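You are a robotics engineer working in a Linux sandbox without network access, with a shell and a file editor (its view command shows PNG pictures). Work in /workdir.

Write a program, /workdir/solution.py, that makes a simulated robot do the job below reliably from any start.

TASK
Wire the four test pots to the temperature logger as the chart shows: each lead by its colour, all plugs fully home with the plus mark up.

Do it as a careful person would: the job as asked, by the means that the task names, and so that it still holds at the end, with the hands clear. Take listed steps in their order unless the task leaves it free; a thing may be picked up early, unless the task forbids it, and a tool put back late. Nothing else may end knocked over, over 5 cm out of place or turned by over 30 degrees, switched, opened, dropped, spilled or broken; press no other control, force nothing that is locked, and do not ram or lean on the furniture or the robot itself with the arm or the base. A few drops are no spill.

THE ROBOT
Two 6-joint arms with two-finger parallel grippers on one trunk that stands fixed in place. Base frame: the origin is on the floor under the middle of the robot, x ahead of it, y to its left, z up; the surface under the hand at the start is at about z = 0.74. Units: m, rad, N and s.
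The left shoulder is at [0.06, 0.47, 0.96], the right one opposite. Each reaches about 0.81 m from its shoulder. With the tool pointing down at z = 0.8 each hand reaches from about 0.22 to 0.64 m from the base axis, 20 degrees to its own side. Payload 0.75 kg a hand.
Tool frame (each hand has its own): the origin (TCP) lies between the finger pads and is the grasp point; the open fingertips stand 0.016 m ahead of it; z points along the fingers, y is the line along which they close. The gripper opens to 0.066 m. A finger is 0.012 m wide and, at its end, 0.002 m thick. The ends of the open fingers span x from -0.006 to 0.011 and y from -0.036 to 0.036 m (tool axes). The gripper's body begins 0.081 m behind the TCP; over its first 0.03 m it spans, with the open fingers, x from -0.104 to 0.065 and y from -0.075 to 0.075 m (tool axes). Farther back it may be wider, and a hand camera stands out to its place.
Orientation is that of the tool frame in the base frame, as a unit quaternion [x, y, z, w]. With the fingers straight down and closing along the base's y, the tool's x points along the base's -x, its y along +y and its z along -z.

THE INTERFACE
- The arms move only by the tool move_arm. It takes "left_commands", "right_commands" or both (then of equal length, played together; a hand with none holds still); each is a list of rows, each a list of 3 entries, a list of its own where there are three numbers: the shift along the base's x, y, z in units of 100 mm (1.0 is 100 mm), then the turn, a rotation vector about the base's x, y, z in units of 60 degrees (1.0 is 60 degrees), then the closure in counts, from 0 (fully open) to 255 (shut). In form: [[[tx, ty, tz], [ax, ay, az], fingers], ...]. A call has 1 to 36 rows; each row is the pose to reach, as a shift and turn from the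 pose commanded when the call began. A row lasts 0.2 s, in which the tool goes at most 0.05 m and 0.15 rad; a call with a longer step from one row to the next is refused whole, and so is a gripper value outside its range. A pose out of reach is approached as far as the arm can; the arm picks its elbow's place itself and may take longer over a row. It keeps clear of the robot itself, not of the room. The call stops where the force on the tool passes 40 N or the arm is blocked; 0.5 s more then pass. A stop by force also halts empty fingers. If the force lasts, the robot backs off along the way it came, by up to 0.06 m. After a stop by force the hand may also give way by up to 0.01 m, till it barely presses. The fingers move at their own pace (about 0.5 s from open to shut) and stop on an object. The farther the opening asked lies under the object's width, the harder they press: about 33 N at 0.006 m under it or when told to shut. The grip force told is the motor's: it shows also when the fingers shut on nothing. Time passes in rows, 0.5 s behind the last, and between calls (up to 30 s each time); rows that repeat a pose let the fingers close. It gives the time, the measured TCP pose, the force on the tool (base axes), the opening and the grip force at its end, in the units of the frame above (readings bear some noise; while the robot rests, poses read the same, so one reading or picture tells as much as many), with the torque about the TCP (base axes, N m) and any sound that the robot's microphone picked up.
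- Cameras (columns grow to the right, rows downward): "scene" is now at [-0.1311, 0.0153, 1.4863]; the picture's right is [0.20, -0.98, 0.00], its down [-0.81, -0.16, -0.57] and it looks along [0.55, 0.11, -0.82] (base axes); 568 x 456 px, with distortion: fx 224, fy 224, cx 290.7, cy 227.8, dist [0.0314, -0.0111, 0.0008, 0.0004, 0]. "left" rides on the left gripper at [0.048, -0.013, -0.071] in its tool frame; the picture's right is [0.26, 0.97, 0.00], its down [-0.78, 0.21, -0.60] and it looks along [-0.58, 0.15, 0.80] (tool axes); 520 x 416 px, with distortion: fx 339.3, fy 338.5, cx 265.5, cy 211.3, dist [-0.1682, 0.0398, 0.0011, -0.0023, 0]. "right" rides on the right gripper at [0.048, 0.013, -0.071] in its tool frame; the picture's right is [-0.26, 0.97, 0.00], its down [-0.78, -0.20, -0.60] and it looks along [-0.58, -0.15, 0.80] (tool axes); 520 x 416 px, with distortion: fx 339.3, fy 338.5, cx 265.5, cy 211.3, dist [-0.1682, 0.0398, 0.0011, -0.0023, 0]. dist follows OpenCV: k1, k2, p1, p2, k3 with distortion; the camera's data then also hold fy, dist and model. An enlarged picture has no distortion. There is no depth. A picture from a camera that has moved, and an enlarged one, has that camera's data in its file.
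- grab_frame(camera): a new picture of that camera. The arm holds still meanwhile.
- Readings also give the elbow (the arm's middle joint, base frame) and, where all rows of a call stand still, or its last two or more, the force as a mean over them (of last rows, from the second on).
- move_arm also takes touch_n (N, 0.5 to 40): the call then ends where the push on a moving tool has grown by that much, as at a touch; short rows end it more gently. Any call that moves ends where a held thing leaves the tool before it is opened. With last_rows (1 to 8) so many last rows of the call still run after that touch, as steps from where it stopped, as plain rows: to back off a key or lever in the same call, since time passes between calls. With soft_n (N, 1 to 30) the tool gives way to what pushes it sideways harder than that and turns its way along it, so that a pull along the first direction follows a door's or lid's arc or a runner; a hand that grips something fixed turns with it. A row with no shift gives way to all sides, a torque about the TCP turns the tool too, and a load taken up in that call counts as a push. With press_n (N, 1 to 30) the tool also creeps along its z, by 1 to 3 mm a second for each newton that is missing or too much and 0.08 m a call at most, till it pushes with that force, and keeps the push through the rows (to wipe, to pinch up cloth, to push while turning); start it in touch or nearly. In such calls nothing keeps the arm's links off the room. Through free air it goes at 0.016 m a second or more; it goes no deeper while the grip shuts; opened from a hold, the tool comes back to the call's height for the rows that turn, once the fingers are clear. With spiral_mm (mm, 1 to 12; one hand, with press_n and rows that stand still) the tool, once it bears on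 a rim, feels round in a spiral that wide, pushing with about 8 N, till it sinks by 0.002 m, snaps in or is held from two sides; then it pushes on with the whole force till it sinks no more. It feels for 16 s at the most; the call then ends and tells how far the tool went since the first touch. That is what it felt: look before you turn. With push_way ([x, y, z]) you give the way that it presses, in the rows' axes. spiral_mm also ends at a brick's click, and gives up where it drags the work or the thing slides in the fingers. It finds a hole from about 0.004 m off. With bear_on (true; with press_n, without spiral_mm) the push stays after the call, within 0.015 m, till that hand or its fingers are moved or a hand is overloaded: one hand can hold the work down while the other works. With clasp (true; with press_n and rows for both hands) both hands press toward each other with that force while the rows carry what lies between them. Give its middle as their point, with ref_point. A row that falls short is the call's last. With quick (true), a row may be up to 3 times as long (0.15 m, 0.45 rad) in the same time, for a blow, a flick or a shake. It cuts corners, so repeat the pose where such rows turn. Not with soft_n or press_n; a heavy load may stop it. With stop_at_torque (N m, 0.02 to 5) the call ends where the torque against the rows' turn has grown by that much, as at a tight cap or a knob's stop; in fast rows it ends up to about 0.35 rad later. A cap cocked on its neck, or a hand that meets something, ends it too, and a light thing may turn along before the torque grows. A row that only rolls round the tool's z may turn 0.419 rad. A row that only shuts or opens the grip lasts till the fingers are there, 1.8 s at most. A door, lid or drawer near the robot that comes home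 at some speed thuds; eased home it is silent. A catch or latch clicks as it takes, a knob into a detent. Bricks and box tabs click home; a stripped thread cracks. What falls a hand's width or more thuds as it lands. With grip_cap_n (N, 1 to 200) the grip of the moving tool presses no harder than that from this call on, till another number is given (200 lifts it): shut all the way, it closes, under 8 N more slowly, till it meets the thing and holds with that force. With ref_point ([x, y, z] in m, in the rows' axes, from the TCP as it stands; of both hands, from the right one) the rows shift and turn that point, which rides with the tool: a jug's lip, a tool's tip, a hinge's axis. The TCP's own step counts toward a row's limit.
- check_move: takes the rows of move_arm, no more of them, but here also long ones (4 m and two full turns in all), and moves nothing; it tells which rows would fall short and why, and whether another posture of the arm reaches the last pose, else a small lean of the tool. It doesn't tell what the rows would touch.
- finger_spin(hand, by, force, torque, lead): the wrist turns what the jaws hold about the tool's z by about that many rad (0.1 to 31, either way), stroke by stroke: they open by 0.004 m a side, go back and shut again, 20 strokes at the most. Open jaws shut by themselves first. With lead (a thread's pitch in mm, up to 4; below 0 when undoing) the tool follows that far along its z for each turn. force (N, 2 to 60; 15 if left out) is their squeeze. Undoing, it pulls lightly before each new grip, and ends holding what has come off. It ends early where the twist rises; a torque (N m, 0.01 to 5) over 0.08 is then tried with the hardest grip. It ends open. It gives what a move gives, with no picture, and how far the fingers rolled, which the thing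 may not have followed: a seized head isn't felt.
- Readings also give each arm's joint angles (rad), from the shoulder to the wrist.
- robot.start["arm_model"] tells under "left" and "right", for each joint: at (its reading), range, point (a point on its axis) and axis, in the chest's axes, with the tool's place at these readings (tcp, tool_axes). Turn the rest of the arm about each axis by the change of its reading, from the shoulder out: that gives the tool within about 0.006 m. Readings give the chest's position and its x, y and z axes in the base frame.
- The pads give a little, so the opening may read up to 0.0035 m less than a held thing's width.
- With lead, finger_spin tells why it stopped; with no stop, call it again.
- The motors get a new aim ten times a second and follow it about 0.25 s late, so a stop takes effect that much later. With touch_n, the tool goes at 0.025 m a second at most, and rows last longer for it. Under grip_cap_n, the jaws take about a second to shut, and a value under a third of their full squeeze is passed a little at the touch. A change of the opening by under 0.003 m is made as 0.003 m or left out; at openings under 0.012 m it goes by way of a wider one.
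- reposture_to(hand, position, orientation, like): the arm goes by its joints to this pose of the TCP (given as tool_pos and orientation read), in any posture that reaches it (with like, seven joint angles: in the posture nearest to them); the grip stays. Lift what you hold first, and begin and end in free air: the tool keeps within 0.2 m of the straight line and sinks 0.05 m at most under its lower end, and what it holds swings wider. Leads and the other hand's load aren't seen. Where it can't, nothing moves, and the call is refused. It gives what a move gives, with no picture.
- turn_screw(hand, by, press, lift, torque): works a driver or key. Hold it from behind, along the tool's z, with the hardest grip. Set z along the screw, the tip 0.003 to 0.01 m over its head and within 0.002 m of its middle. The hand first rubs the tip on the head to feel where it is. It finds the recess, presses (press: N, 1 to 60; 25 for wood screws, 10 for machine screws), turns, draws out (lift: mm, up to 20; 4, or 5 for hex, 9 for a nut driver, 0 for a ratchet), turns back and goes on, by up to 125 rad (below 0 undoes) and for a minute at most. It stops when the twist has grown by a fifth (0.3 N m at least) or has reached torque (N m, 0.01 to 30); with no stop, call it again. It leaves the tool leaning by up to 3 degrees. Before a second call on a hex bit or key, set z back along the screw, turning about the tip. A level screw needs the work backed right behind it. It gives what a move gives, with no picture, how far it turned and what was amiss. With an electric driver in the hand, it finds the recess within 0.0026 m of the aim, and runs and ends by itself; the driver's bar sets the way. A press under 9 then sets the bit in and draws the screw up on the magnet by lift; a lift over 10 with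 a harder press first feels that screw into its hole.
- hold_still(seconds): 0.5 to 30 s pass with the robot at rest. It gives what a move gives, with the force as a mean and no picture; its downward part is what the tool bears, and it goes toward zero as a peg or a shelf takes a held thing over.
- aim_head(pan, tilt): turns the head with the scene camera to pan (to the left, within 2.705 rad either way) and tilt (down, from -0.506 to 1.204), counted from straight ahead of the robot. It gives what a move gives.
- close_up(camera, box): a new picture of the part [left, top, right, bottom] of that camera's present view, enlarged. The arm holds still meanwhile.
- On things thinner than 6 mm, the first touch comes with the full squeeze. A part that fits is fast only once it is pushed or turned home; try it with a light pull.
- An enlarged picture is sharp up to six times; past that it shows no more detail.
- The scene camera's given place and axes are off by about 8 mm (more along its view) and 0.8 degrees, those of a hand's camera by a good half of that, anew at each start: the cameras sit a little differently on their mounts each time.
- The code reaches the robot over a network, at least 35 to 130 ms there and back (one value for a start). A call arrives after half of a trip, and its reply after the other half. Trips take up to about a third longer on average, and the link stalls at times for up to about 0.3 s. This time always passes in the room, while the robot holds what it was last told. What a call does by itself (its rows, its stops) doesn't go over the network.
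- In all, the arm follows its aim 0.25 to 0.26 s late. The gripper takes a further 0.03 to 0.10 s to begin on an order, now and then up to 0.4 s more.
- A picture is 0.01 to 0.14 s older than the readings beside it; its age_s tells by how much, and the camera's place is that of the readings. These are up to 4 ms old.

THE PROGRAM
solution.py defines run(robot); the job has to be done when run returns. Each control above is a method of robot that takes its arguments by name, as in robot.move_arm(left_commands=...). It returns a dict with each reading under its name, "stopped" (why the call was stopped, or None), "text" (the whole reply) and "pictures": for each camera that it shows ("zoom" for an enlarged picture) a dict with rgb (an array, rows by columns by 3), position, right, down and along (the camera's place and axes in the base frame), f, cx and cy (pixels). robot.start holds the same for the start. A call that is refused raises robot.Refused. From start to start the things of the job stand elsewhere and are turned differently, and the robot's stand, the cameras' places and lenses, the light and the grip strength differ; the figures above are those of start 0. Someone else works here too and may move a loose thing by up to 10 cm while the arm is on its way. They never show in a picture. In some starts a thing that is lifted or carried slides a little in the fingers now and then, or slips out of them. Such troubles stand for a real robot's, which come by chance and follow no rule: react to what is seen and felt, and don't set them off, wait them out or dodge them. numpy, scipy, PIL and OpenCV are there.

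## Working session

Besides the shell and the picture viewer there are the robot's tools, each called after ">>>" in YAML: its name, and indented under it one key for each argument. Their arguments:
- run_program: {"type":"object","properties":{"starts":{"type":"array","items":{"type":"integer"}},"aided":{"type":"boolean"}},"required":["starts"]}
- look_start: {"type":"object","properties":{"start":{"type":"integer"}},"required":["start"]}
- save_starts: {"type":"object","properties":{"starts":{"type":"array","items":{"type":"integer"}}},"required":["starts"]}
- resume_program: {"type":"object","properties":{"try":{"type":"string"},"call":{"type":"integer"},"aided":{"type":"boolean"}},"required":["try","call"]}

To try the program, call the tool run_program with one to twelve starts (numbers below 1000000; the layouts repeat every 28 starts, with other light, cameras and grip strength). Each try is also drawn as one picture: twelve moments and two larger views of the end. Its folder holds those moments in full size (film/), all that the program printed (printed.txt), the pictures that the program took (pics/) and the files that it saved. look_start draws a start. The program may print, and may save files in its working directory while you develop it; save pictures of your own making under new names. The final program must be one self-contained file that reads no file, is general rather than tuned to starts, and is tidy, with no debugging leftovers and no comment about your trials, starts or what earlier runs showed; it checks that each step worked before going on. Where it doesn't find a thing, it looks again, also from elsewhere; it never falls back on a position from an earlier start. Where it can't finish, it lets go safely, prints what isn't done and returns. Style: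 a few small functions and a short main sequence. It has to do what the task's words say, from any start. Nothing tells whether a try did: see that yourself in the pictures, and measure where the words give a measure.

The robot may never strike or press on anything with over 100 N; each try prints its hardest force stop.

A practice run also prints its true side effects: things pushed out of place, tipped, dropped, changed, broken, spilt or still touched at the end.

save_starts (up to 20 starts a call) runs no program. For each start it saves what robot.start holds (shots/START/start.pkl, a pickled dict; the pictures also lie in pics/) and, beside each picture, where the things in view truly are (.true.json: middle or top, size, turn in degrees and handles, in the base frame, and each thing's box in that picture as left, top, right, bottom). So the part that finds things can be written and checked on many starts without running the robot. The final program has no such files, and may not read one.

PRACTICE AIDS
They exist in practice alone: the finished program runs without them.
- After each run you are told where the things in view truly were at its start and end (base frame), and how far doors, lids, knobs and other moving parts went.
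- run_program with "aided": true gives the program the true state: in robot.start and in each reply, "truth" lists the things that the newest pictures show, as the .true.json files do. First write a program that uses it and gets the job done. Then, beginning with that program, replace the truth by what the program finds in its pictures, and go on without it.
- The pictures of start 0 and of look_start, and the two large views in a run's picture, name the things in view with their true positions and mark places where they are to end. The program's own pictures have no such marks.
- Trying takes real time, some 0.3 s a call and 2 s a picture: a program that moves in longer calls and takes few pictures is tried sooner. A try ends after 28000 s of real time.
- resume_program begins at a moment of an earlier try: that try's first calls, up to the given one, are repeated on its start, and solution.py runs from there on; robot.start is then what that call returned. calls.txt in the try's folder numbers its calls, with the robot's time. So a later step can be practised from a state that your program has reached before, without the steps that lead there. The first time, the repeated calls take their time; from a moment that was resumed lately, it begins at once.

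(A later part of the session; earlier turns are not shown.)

```bash
cd /workdir && ls && wc -l core.py && cp core.py core_m.py && diff core_l.py core.py
```

```text
__pycache__
a22.py
a25.py
ba.py
ba2.py
bear.pkl
claims
col.py
core.py
core_a.py
core_c.py
core_d.py
core_e.py
core_f.py
core_g.py
core_h.py
core_i.py
core_j.py
core_k.py
core_l.py
dbg.py
dev.py
edit1.py
exp1.py
exp2.py
exp3.py
exp4.py
exp5.py
exp6.py
fits
kin.py
maps.sh
meas.py
mkset.py
mont.py
o1.txt
o2.txt
o3.txt
pfit.py
pics
prof
rec.py
runs
set.pkl
short.py
shots
shove_026_start58.pkl
shove_027_start82.pkl
snaps.py
solution.py
start0
stub.py
sv.py
t1.py
t10.py
t11.py
t12.py
t13.py
t14.py
t15.py
t16.py
t17.py
t18.py
t19.py
t2.py
t20.py
t21.py
t22.py
t23.py
t24.py
t25.py
t26.py
t27.py
t28.py
t29.py
t3.py
t30.py
t31.py
t32.py
t33.py
t34.py
t35.py
t36.py
t37.py
t38.py
t39.py
t4.py
t40.py
t41.py
t42.py
t43.py
t44.py
t45.py
t46.py
t47.py
t48.py
t49.py
t5.py
t50.py
t51.py
t52.py
t53.py
t54.py
t6.py
t7.py
t8.py
t9.py
tips.py
tr.py
turn.npy
v
1385 core.py
63c63
< FULL_GAP, NARROW_GAP = 0.066, 0.035
---
> FULL_GAP, NARROW_GAP, TIGHT_GAP = 0.066, 0.035, 0.032
181a182,186
>     def silhouette(self, corners):
>         """Marks the pixels that a convex thing takes up."""
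>         hull = cv2.convexHull(np.round(self.project(corners)).astype(np.int32))
>         return cv2.fillConvexPoly(np.zeros_like(self.clear), hull, 1)
> 
183,184c188,189
<         """Notes that a convex thing in the foreground hides a part of the picture."""
<         cv2.fillConvexPoly(self.clear, cv2.convexHull(np.round(self.project(corners)).astype(np.int32)), 0)
---
>         """Notes that a thing in the foreground hides a part of the picture."""
>         self.clear[self.silhouette(corners) > 0] = 0
335c340,343
<     grid = face_grid(guess, (-12, 12), (-6.5, 6.5), 0.2)
---
>     pose = guess
>     with contextlib.suppress(Setback):
>         pose = spot_holes(view, guess, holes, 10)
>     grid = face_grid(pose, (-12, 12), (-6.5, 6.5), 0.2)
339c347,348
<     rims, pose = grid[dark & ~ndimage.binary_erosion(dark) & clear], guess
---
>     labels, _, _, sizes = blobs(dark & clear)
>     rims = grid[np.r_[False, sizes[:, 0] < 60][labels] & ~ndimage.binary_erosion(dark)]
420a430,436
> def other_leads(view, colour):
>     """Marks the pixels that show a lead of another colour."""
>     hsv = hsv_of(view.rgb)
>     others = np.any([tinted(hsv, *tint) for other, tint in COLOURS.items() if other != colour], 0)
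>     return cv2.morphologyEx(others.astype(np.uint8), cv2.MORPH_OPEN, disc(5))
> 
> 
424a441
>     chroma = np.where(cv2.dilate(other_leads(view, colour), disc(5)), np.minimum(chroma, np.median(chroma)), chroma)
856,857c873,893
< def pick(arm, plug, colour, hold):
<     """Takes a plug by its sides."""
---
> def check_grip(arm, colour):
>     """Makes sure that the fingers hold the plug well; if they caught another lead too, slides the plug away from it."""
>     view = sight_held(arm, colour)
>     plug, cords = arm.pose @ arm.held, other_leads(view, colour)
> 
>     def covered(aside):
>         return (cv2.erode(view.silhouette(apply(plug, SHELL + [0, aside, 0])), disc(7)) & cords).sum()
> 
>     if covered(0) > 40 or arm.gap > BODY[1] + 0.5 * MM:
>         clear = plug @ frame((0, 3 * min((-0.01, 0.01), key=covered), 0)) @ inv(arm.held)
>         arm.move(raised(clear, 0.005))
>         arm.creep(clear)
>         raise Setback(f"the fingers caught something along with the {colour} plug")
>     if apply(inv(arm.held), FINGERTIP)[2] > 0.5 * MM:
>         raise Setback(f"the fingers hold the {colour} plug too high up")
> 
> 
> def pick(arm, plug, colour, tilt, hemmed_in):
>     """Takes a plug by its sides. If it is hemmed in, the fingers sweep its top and slide down close along its sides."""
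>     tips = HIGH_TIPS if hemmed_in else LOW_TIPS
>     hold, top = grasp(tilt, tips), BODY[2] + MM - tips
863a900,901
>     if hemmed_in:
>         arm.open_to(BODY[1] / 2)
865,866c903,906
<     for height in (0.012, 0):
<         arm.creep(raised(plug, height) @ hold)
---
>     arm.creep(raised(plug, top) @ hold)
>     if hemmed_in:
>         arm.open_to(TIGHT_GAP)
>     arm.creep(plug @ hold)
869c909
<     if abs(arm.gap - BODY[1] + MM) > 1.5 * MM:
---
>     if not -2.5 * MM < arm.gap - BODY[1] < 5 * MM:
872,874c912
<     sight_held(arm, colour)
<     if apply(inv(arm.held), FINGERTIP)[2] > 0.5 * MM:
<         raise Setback(f"the fingers hold the {colour} plug too high up")
---
>     check_grip(arm, colour)
878c916
<     """Brings the held plug to a pose, low over the table and behind the plugs that are already in."""
---
>     """Brings the held plug to a pose, low and behind the plugs that are already in; turns back if it snags."""
883c921,925
<     arm.move(*(pose @ inv(arm.held) for pose in (first, lift, over, goal)))
---
>     try:
>         arm.move(*(pose @ inv(arm.held) for pose in (first, lift, over, goal)))
>     except Setback:
>         arm.move(frame(0.6 * offset(arm.pose @ arm.held, lift)[:3]) @ arm.pose)
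>         raise
892,896c934,940
<     """If a plug is in the fingers, lays it on the table where it is, clear of the sockets."""
<     if arm.held is not None and arm.gap > 0.02:
<         row = arm.shift @ bench.row
<         plug = inv(row) @ arm.pose @ arm.held
<         place = min(plug[0, 3], -0.075), plug[1, 3], BODY[2] / 2 - SOCKET_HEIGHT
---
>     """If the fingers hold a plug in the air, lays it on the table where it is, clear of the sockets."""
>     if arm.held is None or arm.gap < 0.02:
>         return
>     row = arm.shift @ bench.row
>     plug = inv(row) @ arm.pose @ arm.held
>     place = min(plug[0, 3], -0.075), plug[1, 3], BODY[2] / 2 - SOCKET_HEIGHT
>     if plug[2, 3] > place[2] + 0.012:
955a1000,1001
>     stand = guess @ frame((-STAND_OFF, arm.mount[1, 3], -0.004))
>     carry(arm, stand, arm.shift @ bench.row)
958c1004,1005
<         carry(arm, guess @ frame((-STAND_OFF, arm.mount[1, 3], -0.004)) @ frame(aside), arm.shift @ bench.row)
---
>         if aside.any():
>             arm.move(stand @ frame(aside) @ inv(arm.held))
1275c1322,1323
<         hemmed_in = np.delete(model.shapes.room[model.now, was], index).min() < 0.024
---
>         room = np.delete(model.shapes.room[model.now, was], index).min()
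>         hemmed_in = room < 0.024 or model.apart[tuple(model.start[index])] < 0.035
1285,1286c1333
<     hold = grasp(TILTS[move.tilt], HIGH_TIPS if move.hemmed_in else LOW_TIPS)
<     pick(arm, arm.shift @ lead.ends[end], lead.colour, hold)
---
>     pick(arm, arm.shift @ lead.ends[end], lead.colour, TILTS[move.tilt], move.hemmed_in)
```

```bash
cd /workdir && sed -n 1,700p core.py
```

```text
"""Wires the four test pots to the temperature logger as the chart shows.

The head camera reads the chart and maps the leads. A planner then orders the moves so that
the leads don't tangle, and each plug is taken, lined up by the hand camera and pressed home.

Plug and socket frames: x is the way of insertion, y left, z up; the origin lies
between the pins (holes) on the mating face, so both frames coincide when a plug is home.
"""
import collections
import contextlib
import itertools
import re

import cv2
import numpy as np
from numpy.linalg import inv, norm
from scipy import ndimage, sparse
from scipy.optimize import least_squares
from scipy.sparse.csgraph import dijkstra
from scipy.spatial.transform import Rotation

MM = 0.001
DEG = np.pi / 180
TABLE = 0.74
GRID = 2 * MM

# Plugs: body size, marks on the top face; per colour its hue, hue range and least saturation.
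BODY = np.array([34.3, 25.2, 12.7]) * MM
PIN, TAIL = 14.5 * MM, 48 * MM
PLUS, MINUS = np.array([[-8.7, -5.25, 6.35], [-8.5, 5.95, 6.35]]) * MM
COLOURS = {"orange": (22, 12, 0.45), "yellow": (49, 12, 0.40),
           "green": (131, 35, 0.20), "purple": (275, 28, 0.18)}

# Leads: length, the widest span of their plugs, and the headings along the loop that they make at rest.
LEAD, SPAN = 0.45, 0.385
HALF_LOOP = np.array([-14, -54, -60, -30, 10, 40, 76, 89, 89]) * DEG
LOOP = np.r_[HALF_LOOP, np.pi - HALF_LOOP[::-1]]

# A loose plug is turned outward by its lead: from these spans on, to these headings.
TURNING_SPANS, TURNS = [0.21, 0.27, 0.32], np.array([35, 55, 75, -75, -55, -35]) * DEG

# Nearer to the robot than this, a loose plug must not be shoved on toward the table's edge.
SAFE_FROM_EDGE = 0.34

# Sockets: place along the row, and printed marks as (y, z, area, dark) in mm.
SOCKET_HEIGHT = 40 * MM
ROW = {"pot 1": 0.310, "pot 2": 0.195, "CH 1": 0.075, "CH 2": 0.025,
       "CH 3": -0.025, "CH 4": -0.075, "pot 3": -0.195, "pot 4": -0.310}
HOLES = [(5.5, 0, 28, 1), (-5.5, 0, 21, 1)]
CHANNEL_MARKS = HOLES + [(-9.55, -14.9, 34, 0), (14.0, 21.75, 57, 0), (1.05, 21.8, 68, 0)]
POT_MARKS = HOLES + [(-10.55, -13.45, 34, 1), (17.95, -27.3, 27, 1), (9.55, -27.7, 32, 1),
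                     (0.35, -28.0, 31, 1), (-8.3, -28.05, 35, 1), (-16.05, -28.0, 27, 1)]

# From how far a socket is first looked at, and where the pins are aimed in one attempt after the other, as (y, z).
STAND_OFF = 0.09
AIMS = np.array([(0, 0.2), (0, 0.9), (0, -0.6), (0.8, 0.4), (-0.8, 0.4), (0, 1.4)]) * MM

# Hand (tool frame): the fingertip's lowest corner, one finger's wedge, the edges of the body.
FINGERTIP = np.array([0.0105, 0, 0.016])
FINGER = np.array([(x, y, 0.016) for x in (-0.006, 0.011) for y in (0.0008, 0.003)]
                  + [(x, y, -0.02) for x in (-0.009, 0.017) for y in (0.0016, 0.015)])
HAND = np.array(list(itertools.product((-0.104, -0.05, 0, 0.065), (-0.075, 0, 0.075), (-0.081, -0.111))))
FULL_GAP, NARROW_GAP, TIGHT_GAP = 0.066, 0.035, 0.032

# Grasps: how far the hand may lean, and the fingertips' height over the table, as a rule and next to a cord.
TILTS = np.array([2, 8, 13, 18, 22, 26, 30, 33, 36, 39, 42]) * DEG
LOW_TIPS, HIGH_TIPS = 1.8 * MM, 4.5 * MM

# Arm: lengths of upper arm, forearm and hand; per joint half the dead band of its friction (rad) and its stiffness.
PLATFORM = 0.165
UPPER_ARM, FOREARM, WRIST = 0.306, 0.300, 0.200
PLAY = np.array([3, 18, 6, 3.5, 3.5, 3.5]) * 1e-3
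STIFFNESS = np.array([120, 280, 340, 60, 180, 60])

# Head: pan and tilt from which the bench is looked at.
GAZES = [(0.05, 0.75), (0.2, 0.85), (-0.1, 0.65)]

# A move takes a lead's end to a spot (None: its socket) with one arm and tilt; `under` is how the leads then lie.
Move = collections.namedtuple("Move", "lead end spot side tilt hemmed_in under")
MOST_MOVES = 45


class Setback(Exception):
    """A step did not work out; it may be tried again."""


def first_to_work(step, choices):
    """Tries a step with one choice after the other until it works out."""
    for choice in choices[:-1]:
        try:
            return step(choice)
        except Setback as setback:
            print(f"trying again: {setback}")
    return step(choices[-1])


# ---------------------------------------------------------------- geometry

def frame(shift=(0, 0, 0), turn=(0, 0, 0)):
    pose = np.eye(4)
    pose[:3, :3] = cv2.Rodrigues(np.array(turn, float))[0]
    pose[:3, 3] = shift
    return pose


def apply(pose, points):
    return np.asarray(points, float) @ pose[:3, :3].T + pose[:3, 3]


def offset(start, end):
    """Shift and turn (base axes) that lead from one pose to another."""
    turn = end[:3, :3] @ start[:3, :3].T
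    axis = np.array([turn[2, 1] - turn[1, 2], turn[0, 2] - turn[2, 0], turn[1, 0] - turn[0, 1]]) / 2
    angle = np.arctan2(norm(axis), (np.trace(turn) - 1) / 2)
    return np.r_[end[:3, 3] - start[:3, 3], axis * angle / max(norm(axis), 1e-12)]


def yaw(pose):
    return np.arctan2(pose[1, 0], pose[0, 0])


def raised(pose, height):
    return frame((0, 0, height)) @ pose


def from_axes(x, y, z, origin):
    pose = frame(origin)
    u, _, v = np.linalg.svd(np.column_stack([x, y, z]))
    pose[:3, :3] = u @ v
    return pose


def refine(guess, misfit, doubt, start=None):
    """The pose near `guess` with the least misfit; `doubt` is the guess's error in mm and degrees."""
    unit = np.repeat(doubt, 6 // len(doubt)) * np.repeat([MM, DEG], 3)

    def pose(step):
        return guess @ frame(*np.split(step * unit, 2))

    def residuals(step):
        errors = misfit(pose(step))
        return np.r_[np.sign(errors) * np.sqrt(4 * np.log1p(errors ** 2 / 4)), step]

    first = np.zeros(6) if start is None else offset(np.eye(4), inv(guess) @ start) / unit
    return pose(least_squares(lambda shifted: residuals(shifted - 1), first + 1, max_nfev=30, ftol=1e-4).x - 1)


# ---------------------------------------------------------------- pictures

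class View:
    """A picture with its camera's lens and pose."""

    def __init__(self, picture):
        self.rgb = np.ascontiguousarray(picture["rgb"], np.uint8)
        self.focal = np.array([picture["f"], picture.get("fy", picture["f"])])
        self.centre = np.array([picture["cx"], picture["cy"]])
        self.dist = np.array(picture.get("dist", np.zeros(5)), float)
        self.clear = np.ones(self.rgb.shape[:2], np.uint8)
        self.pose = from_axes(*(picture[key] for key in ("right", "down", "along", "position")))

    def project(self, points):
        local = apply(inv(self.pose), points)
        depth = np.maximum(local[..., 2], MM)
        x, y = np.clip(local[..., 0] / depth, -1.5, 1.5), np.clip(local[..., 1] / depth, -1.5, 1.5)
        k1, k2, p1, p2, k3 = self.dist
        r = x * x + y * y
        gain = 1 + r * (k1 + r * (k2 + r * k3))
        bent = [x * gain + 2 * p1 * x * y + p2 * (r + 2 * x * x),
                y * gain + 2 * p2 * x * y + p1 * (r + 2 * y * y)]
        return np.stack(bent, -1) * self.focal + self.centre

    def at_height(self, point, height):
        """Slides a point along its line of sight to this height."""
        ray = point - self.pose[:3, 3]
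        return point + ray * (height - point[2]) / ray[2]

    def sample(self, points, picture=None):
        """What the picture shows at a grid of points; zero outside it."""
        pixels = self.project(points).astype(np.float32)
        return cv2.remap(self.rgb if picture is None else picture, pixels[..., 0], pixels[..., 1], cv2.INTER_LINEAR)

    def silhouette(self, corners):
        """Marks the pixels that a convex thing takes up."""
        hull = cv2.convexHull(np.round(self.project(corners)).astype(np.int32))
        return cv2.fillConvexPoly(np.zeros_like(self.clear), hull, 1)

    def cover(self, corners):
        """Notes that a thing in the foreground hides a part of the picture."""
        self.clear[self.silhouette(corners) > 0] = 0


class Camera:
    def __init__(self, robot, name):
        self.robot, self.name = robot, name
        self.lens = robot.start["pictures"][name]

    def look(self):
        self.lens = self.robot.grab_frame(camera=self.name)["pictures"][self.name]
        return View(self.lens)

    def zoom(self, point, times, pose=None):
        """An enlarged picture around a point; `pose` is the camera's, if it has moved."""
        whole = View(self.lens)
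        if pose is not None:
            whole.pose = pose
        size = np.array(whole.rgb.shape[1::-1])
        corner = np.clip(whole.project(point) - size / times / 2, 0, size - size / times)
        box = [int(v) for v in np.r_[corner, corner + size / times]]
        return View(self.robot.close_up(camera=self.name, box=box)["pictures"]["zoom"])


def face_grid(pose, ys, zs, step):
    """Points on a pose's y-z plane, laid out as one sees it from the front (ranges in mm)."""
    y, z = np.meshgrid(np.arange(ys[1], ys[0], -step), np.arange(zs[1], zs[0], -step))
    return apply(pose, np.stack([0 * y, y, z], -1) * MM)


def disc(size):
    return cv2.getStructuringElement(cv2.MORPH_ELLIPSE, (int(size) | 1,) * 2)


def blobs(mask):
    """Label picture, then centre (column, row), area and size of each connected patch."""
    _, labels, stats, centres = cv2.connectedComponentsWithStats(mask.astype(np.uint8))
    return labels, centres[1:], stats[1:, 4], stats[1:, 2:4]


def cheapest_way(toll, start, end):
    """The cells on the cheapest way across a grid."""
    tolls, steps = toll.ravel(), toll.shape[1] * np.array([0, 1, 1, 1]) + [1, 0, -1, 1]
    edges = [(tolls[step:] + tolls[:-step]) * length for step, length in zip(steps, np.sqrt([1, 1, 2, 2]))]
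    first, last = np.ravel_multi_index(np.transpose([start, end]), toll.shape)
    onward, way = dijkstra(sparse.diags(edges, steps, format="csr"), False, last, True)[1], [first]
    while way[-1] != last:
        way.append(onward[way[-1]])
    return np.transpose(np.unravel_index(way, toll.shape))


def hsv_of(rgb):
    return cv2.cvtColor(cv2.GaussianBlur(rgb.astype(np.float32) / 255, (0, 0), 0.8), cv2.COLOR_RGB2HSV)


def tinted(hsv, hue, spread, saturation):
    return (abs(hsv[..., 0] - hue) < spread) & (hsv[..., 1] > saturation) & (hsv[..., 2] > 0.15)


# ---------------------------------------------------------------- sockets

def marks_of(socket):
    """The marks on the face that bears this socket, its own holes first."""
    if socket.startswith("pot"):
        return np.array(POT_MARKS)
    channels = sorted((ROW[name] - ROW[socket] for name in ROW if name.startswith("CH")), key=abs)
    return np.vstack([np.array(CHANNEL_MARKS) + [y / MM, 0, 0, 0] for y in channels])


def marks_seen(view, face, width, height, step=0.25):
    """Small dark and bright patches on a face, as rows of (y, z, area, dark) in mm."""
    grid = face_grid(face, (-width, width), (-height, height), step)
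    red = cv2.GaussianBlur(view.sample(grid)[..., 0].astype(np.float32), (0, 0), 1)
    hidden = view.sample(grid, view.clear) == 0
    wide, narrow = (np.ones((int(size / step) | 1,) * 2, np.uint8) for size in (10, 6))
    ground, ink = cv2.morphologyEx(red, cv2.MORPH_OPEN, narrow), cv2.dilate(red, narrow)
    masks = [(2 * red > ground + ink) & (ink > 1.5 * ground), red < 0.66 * cv2.morphologyEx(red, cv2.MORPH_CLOSE, wide)]
    found = []
    for dark, mask in enumerate(masks):
        _, centres, areas, sizes = blobs(mask | hidden)
        found += [(*([width, height] - centre * step), area * step ** 2, dark)
                  for centre, area, size in zip(centres, areas, sizes)
                  if area * step ** 2 > 8 and size.max() * step < 16 and size.max() < 1.9 * size.min()]
    return np.array(found).reshape(-1, 4)


def match(model, seen, reach):
    """Pairs of model marks and seen marks of the same kind and size within `reach` mm."""
    apart = norm(model[:, None, :2] - seen[None, :, :2], axis=2)
    alike = (model[:, None, 3] == seen[None, :, 3]) & (abs(np.log(seen[None, :, 2] / model[:, None, 2])) < 0.45)
    apart = np.where(alike, apart, np.inf)
    good = apart.min(1, initial=np.inf) < reach
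    return np.flatnonzero(good), apart[good].argmin(1) if good.any() else []


def spot_holes(view, guess, model, reach):
    """Moves the guess onto the pair of holes around which most marks fit."""
    seen = marks_seen(view, guess, reach + abs(model[:, 0]).max() + 15, reach + 40)
    options = []
    for left, right in itertools.permutations(seen[seen[:, 3] == 1], 2):
        span, middle = left[:2] - right[:2], (left[:2] + right[:2]) / 2
        if 9 < span[0] < 14.5 and abs(span[1]) < 1.6 and left[2] > right[2] and norm(middle) < reach:
            turn = np.array([[span[0], span[1]], [-span[1], span[0]]]) / 11
            placed = np.c_[model[:, :2] @ turn + middle, model[:, 2] * np.linalg.det(turn), model[:, 3]]
            fits = match(placed, seen, 2.5 + 0.06 * norm(model[:, :2], axis=1))[0]
            if 0 in fits and 1 in fits:
                options.append((2 * norm(middle) / reach - len(fits), middle, span))
    if not options:
        raise Setback("the socket's holes are not in view")
    _, middle, span = min(options, key=lambda option: option[0])
    pose = guess @ frame((0, *middle * MM), (np.arctan2(span[1], span[0]), 0, 0))
    pose[:3, 3] += (pose[:3, 3] - view.pose[:3, 3]) * (11 / norm(span) - 1)
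    return pose


def find_socket(view, guess, socket, reach, doubt):
    """The socket's pose, and how many marks bear it out."""
    model = marks_of(socket)
    pose = spot_holes(view, guess, model, reach)
    pixel = view.focal[0] * MM / norm(pose[:3, 3] - view.pose[:3, 3])
    for slack in (0.06, 0.02, 0):
        seen = marks_seen(view, pose, abs(model[:, 0]).max() + 20, 45)
        known, found = match(model, seen, 1.0 + slack * (30 + norm(model[:, :2], axis=1)))
        if len(known) < 2:
            raise Setback("the socket's marks don't fit")
        points = np.c_[np.zeros(len(known)), model[known, :2]] * MM
        pixels = view.project(apply(pose, np.c_[np.zeros(len(known)), seen[found, :2]] * MM))
        noise = np.hypot(0.2, 0.06 * pixel)
        pose = refine(guess, lambda p: (view.project(apply(p, points)) - pixels).ravel() / noise, doubt, pose)
    return pose, len(known)


def find_logger(view, guess, reach, doubt):
    """The pose of CH 2; as the channels look alike, the marks of all four have to bear it out."""
    pose, _ = find_socket(view, guess, "CH 2", reach, doubt)
    for name in ("CH 2", "CH 1", "CH 3"):
        with contextlib.suppress(Setback):
            seen, count = find_socket(view, pose @ frame((0, ROW[name] - ROW["CH 2"], 0)), "CH 2", 12, doubt)
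            if count > 3 * len(CHANNEL_MARKS):
                return seen
    raise Setback("the logger's front is not in view")


def fit_holes(view, guess, doubt):
    """The socket's pose from as much of its holes' rims as the pins leave in view."""
    holes = np.array(HOLES)

    def misfit(pose, points):
        eye, points = apply(inv(pose), view.pose[:3, 3]), apply(inv(pose), points)
        on_face = (eye + (points - eye) * eye[0] / (eye[0] - points[:, :1]))[:, 1:] / MM
< truncated lines 338-419 >
...D(tint, -1, body / body.sum() - 0.5 * rim / rim.sum())
                      + cv2.filter2D(dark, -1, 0.3 * boot / boot.sum()))
    best, found = np.max(scores, 0), []
    while best.max() > 0.55:
        at = np.unravel_index(best.argmax(), best.shape)
        heading = headings[np.argmax([score[at] for score in scores])]
        found.append(frame(grid[at], (0, 0, heading)) @ frame(-MIDDLE))
        best[norm(grid - grid[at], axis=2) < 0.023] = 0
    return found


def other_leads(view, colour):
    """Marks the pixels that show a lead of another colour."""
    hsv = hsv_of(view.rgb)
    others = np.any([tinted(hsv, *tint) for other, tint in COLOURS.items() if other != colour], 0)
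    return cv2.morphologyEx(others.astype(np.uint8), cv2.MORPH_OPEN, disc(5))


def fit_plug(view, guess, colour, doubt):
    """The plug's pose from its outline and its plus mark, and whether that mark is seen."""
    pixel = view.focal[0] * MM / norm(apply(guess, MIDDLE) - view.pose[:3, 3])
    chroma = cv2.GaussianBlur(view.rgb @ np.cos((COLOURS[colour][0] - np.array([0, 120, 240])) * DEG), (0, 0), 0.8)
    chroma = np.where(cv2.dilate(other_leads(view, colour), disc(5)), np.minimum(chroma, np.median(chroma)), chroma)
    noise, pose = np.hypot(0.5, 0.08 * pixel), guess
    for reach in (6, 4, 2, 1, 0.6):
        edge = edges_near(chroma, view.project(apply(pose, SHELL)), reach * pixel + 2)
        if len(edge) < 55:
            raise Setback(f"the {colour} plug's outline is unclear")
        plus = plus_near(view, pose)[:reach < 4]

        def misfit(pose):
            hull, normals = outline(view.project(apply(pose, SHELL)))
            outside = (edge @ normals.T - (hull * normals).sum(1)).max(1)
            return np.r_[outside / 2, (plus - view.project(apply(pose, PLUS))).ravel()] / (reach * noise)

        pose = refine(guess, misfit, doubt, pose)
    return pose, len(plus) > 0


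# ---------------------------------------------------------------- arms

def grasp(tilt, height=LOW_TIPS):
    """The tool's pose in the frame of a plug that it holds by the sides, leaning forward, the tips at this height."""
    return frame((-0.0205, 0, height - BODY[2] / 2), (0, np.pi - tilt, 0)) @ frame(-FINGERTIP)


def finger_corner(views, mount, side):
    """Where in the tool frame an open fingertip's corner seems to be, from pictures with different backgrounds."""
    x, y = np.meshgrid(np.arange(-25, 28, 0.1), np.arange(12, 62, 0.1), indexing="ij")
    grid = np.stack([x * MM, side * y * MM, np.full_like(x, FINGERTIP[2])], -1)
    shade = np.max([view.sample(apply(view.pose @ inv(mount), grid)).max(2) for view in views], 0)
    finger, ground = np.percentile(shade, [10, 80])
    dark = cv2.morphologyEx((shade < 0.65 * finger + 0.35 * ground).astype(np.float32), cv2.MORPH_OPEN, disc(5))
    u, v = np.mgrid[-70:71, -70:71]
    wedge = (v > 0) & (u < -0.38 * v)
    fit = cv2.filter2D(dark, -1, wedge / wedge.sum() - ~wedge / (~wedge).sum())
    near = norm(grid - grid[np.unravel_index(fit.argmax(), fit.shape)], axis=2) < 1.2 * MM
    return grid.reshape(-1, 3)[np.argmax(0.83 * x - 0.56 * y + 50 * dark + 100 * near)]


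class Arm:
    """One arm and its camera.

    `aim` is the commanded posture, `error` by how much the joints are off their readings, `held` the plug's pose in
    the tool frame, and `shift` takes a pose that the head camera saw to where this arm finds it.
    """

    def __init__(self, robot, side):
        self.robot, self.side = robot, side
        model = robot.start["arm_model"][side]
        chest = from_axes(*robot.start["chest axes"], robot.start["chest position"])
        self.zero, self.range, points, axes = (np.delete(model[key], 2, 0) for key in ("at", "range", "point", "axis"))
        self.points, self.axes = apply(chest, points), axes @ chest[:3, :3].T
        self.tool = chest @ from_axes(*model["tool_axes"], model["tcp"])
        self.error = np.zeros(6)
        self.take(robot.start)
        self.aim, self.grip, self.shift, self.held = self.joints, 0, np.eye(4), None
        self.camera = Camera(robot, side)
        self.mount = self.given_mount = inv(self.pose) @ View(self.camera.lens).pose

    def take(self, reply):
        turn = Rotation.from_quat(reply[self.side + "_orientation"]).as_rotvec()
        self.locate(frame(reply[self.side + "_tool_pos"], turn), np.delete(reply[self.side + "_joint angles"], 2))
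        self.gap = reply[self.side + "_finger_gap"]
        self.force = np.array(reply[self.side + "_force"])
        self.stopped, self.heard = reply["stopped"], reply.get("heard") or ""

    def locate(self, pose, joints):
        """Works out the true posture and pose from the ones that are read."""
        self.joints = self.solve(pose, joints) + self.error
        self.pose = self.forward(self.joints)[0]

    def forward(self, joints):
        """The tool's pose at these joint angles, and its Jacobian."""
        link, axes, points = np.eye(4), [], []
        for axis, point, angle in zip(self.axes, self.points, joints - self.zero):
            axes.append(link[:3, :3] @ axis)
            points.append(apply(link, point))
            turn = frame(turn=axis * angle)
            link = link @ frame(point - apply(turn, point)) @ turn
        pose = link @ self.tool
        return pose, np.vstack([np.cross(axes, pose[:3, 3] - np.array(points)).T, np.transpose(axes)])

    def solve(self, target, joints, count=6):
        """Joint angles for a pose; with count 3, for its position alone and with the wrist as it is."""
        joints = joints.copy()
        for _ in range(40):
            pose, jacobian = self.forward(joints)
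            error, jacobian = offset(pose, target)[:count], jacobian[:count, :count]
            step = np.linalg.solve(jacobian.T @ jacobian + 1e-4 * np.eye(count), jacobian.T @ error)
            joints[:count] += step / max(1, abs(step).max() / 0.4)
            joints[2] = max(joints[2], 0.3)
            if norm(error) < 2e-5:
                break
        return joints

    def posture(self, target, near=None):
        """Joint angles for a pose, with the wrist bent the way that keeps the forearm nearly unrolled."""
        near = self.joints if near is None else near
        joints = self.solve(target, near)
        options = [joints, np.r_[joints[:3], joints[3] + np.pi, -joints[4], joints[5] + np.pi]]
        for option in options:
            option[3:] = (option[3:] + np.pi) % (2 * np.pi) - np.pi
        return min(options, key=lambda q: abs(q[3]) + 0.3 * abs(q - near).sum() + 9 * (abs(q[5]) > 2.9))

    def strain(self, pose):
        """How awkward a pose is: by a stretched elbow, a straight wrist, or the hand's nearness to the platform."""
        wrist = apply(pose, (0, 0, -WRIST)) - self.points[1]
        reach, room = norm(wrist), apply(pose, HAND)[:, 0].min() - PLATFORM
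        if reach > 0.597 or room < 0:
            return np.inf
        along = (reach ** 2 + UPPER_ARM ** 2 - FOREARM ** 2) / (2 * reach)
        up = np.cross(wrist, np.cross((0, 0, 1), wrist))
        elbow = wrist * along / reach + up / norm(up) * np.sqrt(UPPER_ARM ** 2 - along ** 2)
        bend = norm(np.cross((wrist - elbow) / FOREARM, pose[:3, 2]))
        excesses = (reach - 0.54) / 0.02, (0.36 - bend) / 0.08, (0.035 - room) / 0.012
        return sum(max(excess, 0) ** 2 for excess in excesses)

    def send(self, aims):
        """Commands a series of postures, in rows that are short enough."""
        path, aims = [self.aim], list(aims)
        while aims:
            step = offset(self.forward(path[-1])[0], self.forward(aims[0])[0])
            if norm(step[:3]) < 0.04 and norm(step[3:]) < 0.12:
                path.append(aims.pop(0))
            else:
                aims.insert(0, (path[-1] + aims[0]) / 2)
        while len(path) > 1:
            start, *poses = (self.forward(aim - self.error)[0] for aim in path[:37])
            steps = [offset(start, pose) for pose in poses]
            rows = [[list(step[:3] * 10), list(step[3:] / (60 * DEG)), self.grip] for step in steps]
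            reply = self.robot.move_arm(**{self.side + "_commands": rows})
            self.take(reply)
            short = None if self.stopped else re.search(r"out of reach.*?row (\d+)", reply["text"])
            path = path[min(int(short[1]) + 1, len(path) - 1) if short else len(rows):]
            if short:
                self.reposture(path[0])
            self.aim = self.joints if self.stopped else path[0]
            if self.stopped:
                raise Setback(f"the {self.side} arm {self.stopped}")

    def reposture(self, aim):
        """Goes a short way by the joints, which gets the wrist through its straight position."""
        joints = aim - self.error
        pose = self.forward(joints)[0]
        goal = {"position": pose[:3, 3].tolist(), "orientation": Rotation.from_matrix(pose[:3, :3]).as_quat().tolist()}
        try:
            self.take(self.robot.reposture_to(hand=self.side, like=np.insert(joints, 2, 0).tolist(), **goal))
        except self.robot.Refused:
            self.stopped = "can't reach its goal"

    def move(self, *targets, pace=0.02):
        """Goes straight through the poses, each joint commanded ahead by its dead band.

        A joint that has slid along trails its command by just that band, so its `aim` is taken from its reading.
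        """
        begin, here, aims = self.joints, self.joints, [self.aim]
        for target in targets:
            first, last = here, self.posture(target, here)
            start = self.forward(first)[0]
            way = offset(start, self.forward(last)[0])
            count = int(max(norm(way[:3]) / pace, norm(way[3:]) / 0.08, abs(last - first).max() / 0.15)) + 1
            for share in np.r_[1:count, count - 0.4, count - 0.1, count] / count:
                joints = self.solve(frame(start[:3, 3] + share * way[:3]), first + share * (last - first), 3)
                moving = abs(joints - here) > 0.3e-3
                aims.append(np.where(moving, joints + np.sign(joints - here) * PLAY, aims[-1] + joints - here))
                here = joints
        self.send(aims[1:])
        ahead = aims[-1] - here
        slid = (self.joints - begin) * np.sign(ahead) > 2e-3 if len(aims) < 8 else abs(ahead) > 0.9 * PLAY
        slid[3:] |= abs(self.joints[3] - here[3]) > 0.03
        self.aim = np.where(slid, self.joints + ahead, self.aim)

    def nudge(self, shift):
        self.send([self.solve(frame(shift) @ self.forward(self.aim)[0], self.aim)])

    def creep(self, target):
        """Nudges the tool onto a pose against the joints' friction, but eases off what it comes to bear on."""
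        for _ in range(4):
            miss = offset(self.pose, target)[:3]
            if self.force[2] < 9 and norm(miss) > 1.5 * MM:
                self.nudge(miss * min(1, 0.008 / norm(miss)))
        if self.force[2] > 9:
            self.glide(self.joints)

    def glide(self, aim):
        """Eases the command over to another posture."""
        count = int(abs(aim - self.aim).max() / 0.05) + 2
        self.send([self.aim + (aim - self.aim) * share / count for share in range(1, count + 1)])

    def push(self, plug, force):
        """Bears on the held plug along its pins, at a pose, with this force beyond the joints' friction."""
        joints = self.solve(plug @ inv(self.held), self.joints)
        pose, jacobian = self.forward(joints)
        way = plug[:3, 0] * np.sign(force)
        torques = jacobian.T @ np.r_[way, np.cross(plug[:3, 3] - pose[:3, 3], way)] * abs(force)
        turning = np.linalg.lstsq(jacobian, np.r_[way, 0, 0, 0], rcond=1e-3)[0]
        self.glide(joints + np.clip(turning / 0.3, -1, 1) * PLAY + torques / STIFFNESS)

    def open_to(self, gap):
        self.grip = int(round(255 * (1 - gap / FULL_GAP)))
        self.send([self.aim])

    def zoom(self, point, times):
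        view = self.camera.zoom(point, times, self.pose @ self.mount)
        self.locate(view.pose @ inv(self.given_mount), self.joints - self.error)
        view.pose = self.pose @ self.mount
        for side in (1, -1):
            view.cover(apply(self.pose, (FINGER + [0, self.gap / 2, 0]) * [1, side, 1]))
        return view

    def level(self, seen, true):
        """Learns the joints' errors, which mostly cancel at the tool's tip, from a thing whose true axes are known."""
        in_tool = inv(self.pose) @ seen
        spread = inv(self.forward(self.posture(self.over(0.35, 0.28, 0.8)))[1]) * np.repeat([3.5 * MM, 2.3 * DEG], 3)
        for _ in range(2):
            turn = offset(self.pose @ in_tool, true)[3:]
            step = spread @ np.linalg.pinv(self.forward(self.joints)[1][3:] @ spread) @ turn
            self.error, self.joints, self.aim = self.error + step, self.joints + step, self.aim + step
            self.pose = self.forward(self.joints)[0]
        return self.pose @ in_tool

    def over(self, x, y, z):
        """The pose that points straight down at a place on this arm's own side."""
        return frame((x, y * np.sign(self.points[1, 1]), z), (0, np.pi, 0))

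    def park(self):
        """Goes out of the head camera's way, high beside the bench."""
        goal = self.over(0.30, 0.54, 1.0)
        for _ in range(3):
            if norm(offset(self.pose, goal)[:3]) > 0.04:
                self.move(goal, pace=0.03)

    def calibrate(self):
        """Finds where the hand camera truly sits, from the corners of the open fingertips."""
        views = [View(self.camera.lens)]
        for y in (0.3, 0.4):
            self.move(self.over(0.30, y, 1.0), pace=0.03)
            views.append(self.camera.look())
        sums, pulls = np.zeros((3, 3)), np.zeros(3)
        for side in (1, -1):
            ray = finger_corner(views, self.mount, side) - self.mount[:3, 3]
            across = np.eye(3) - np.outer(ray, ray) / (ray @ ray)
            sums, pulls = sums + across, pulls + across @ (FINGERTIP + [0, side * FULL_GAP / 2, 0])
        self.mount = frame(np.linalg.solve(sums, pulls) - self.mount[:3, 3]) @ self.mount


# ---------------------------------------------------------------- the bench

def blue_row(view):
    """Roughly where the logger's front is: the place at which the blue of logger and pots fits best."""
    x, y = np.meshgrid(np.arange(0.3, 0.8, 0.005), np.arange(-0.35, 0.35, 0.005))
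    places = np.stack([x, y, np.full_like(x, TABLE)], -1)

    def blue(*spots):
        rgb = np.array([view.sample(places + spot) for spot in itertools.product(*spots)]) / view.rgb.mean((0, 1))
        return np.clip((rgb[..., 2] - rgb[..., 0]) / (rgb.sum(-1) + 1e-3), 0, 0.06).mean(0)

    logger = np.linspace(-0.1, 0.1, 11)
    pots = [ROW[name] + side for name in ROW if name.startswith("pot") for side in (-0.03, 0, 0.03)]
    score = (blue([0], logger, [0.005, 0.015, 0.05, 0.09]) + blue([0.01, 0.07], logger, [0.098])
             + blue([0.04], pots, [0.07, 0.08]) - blue([-0.012, -0.03], logger, [0])
```

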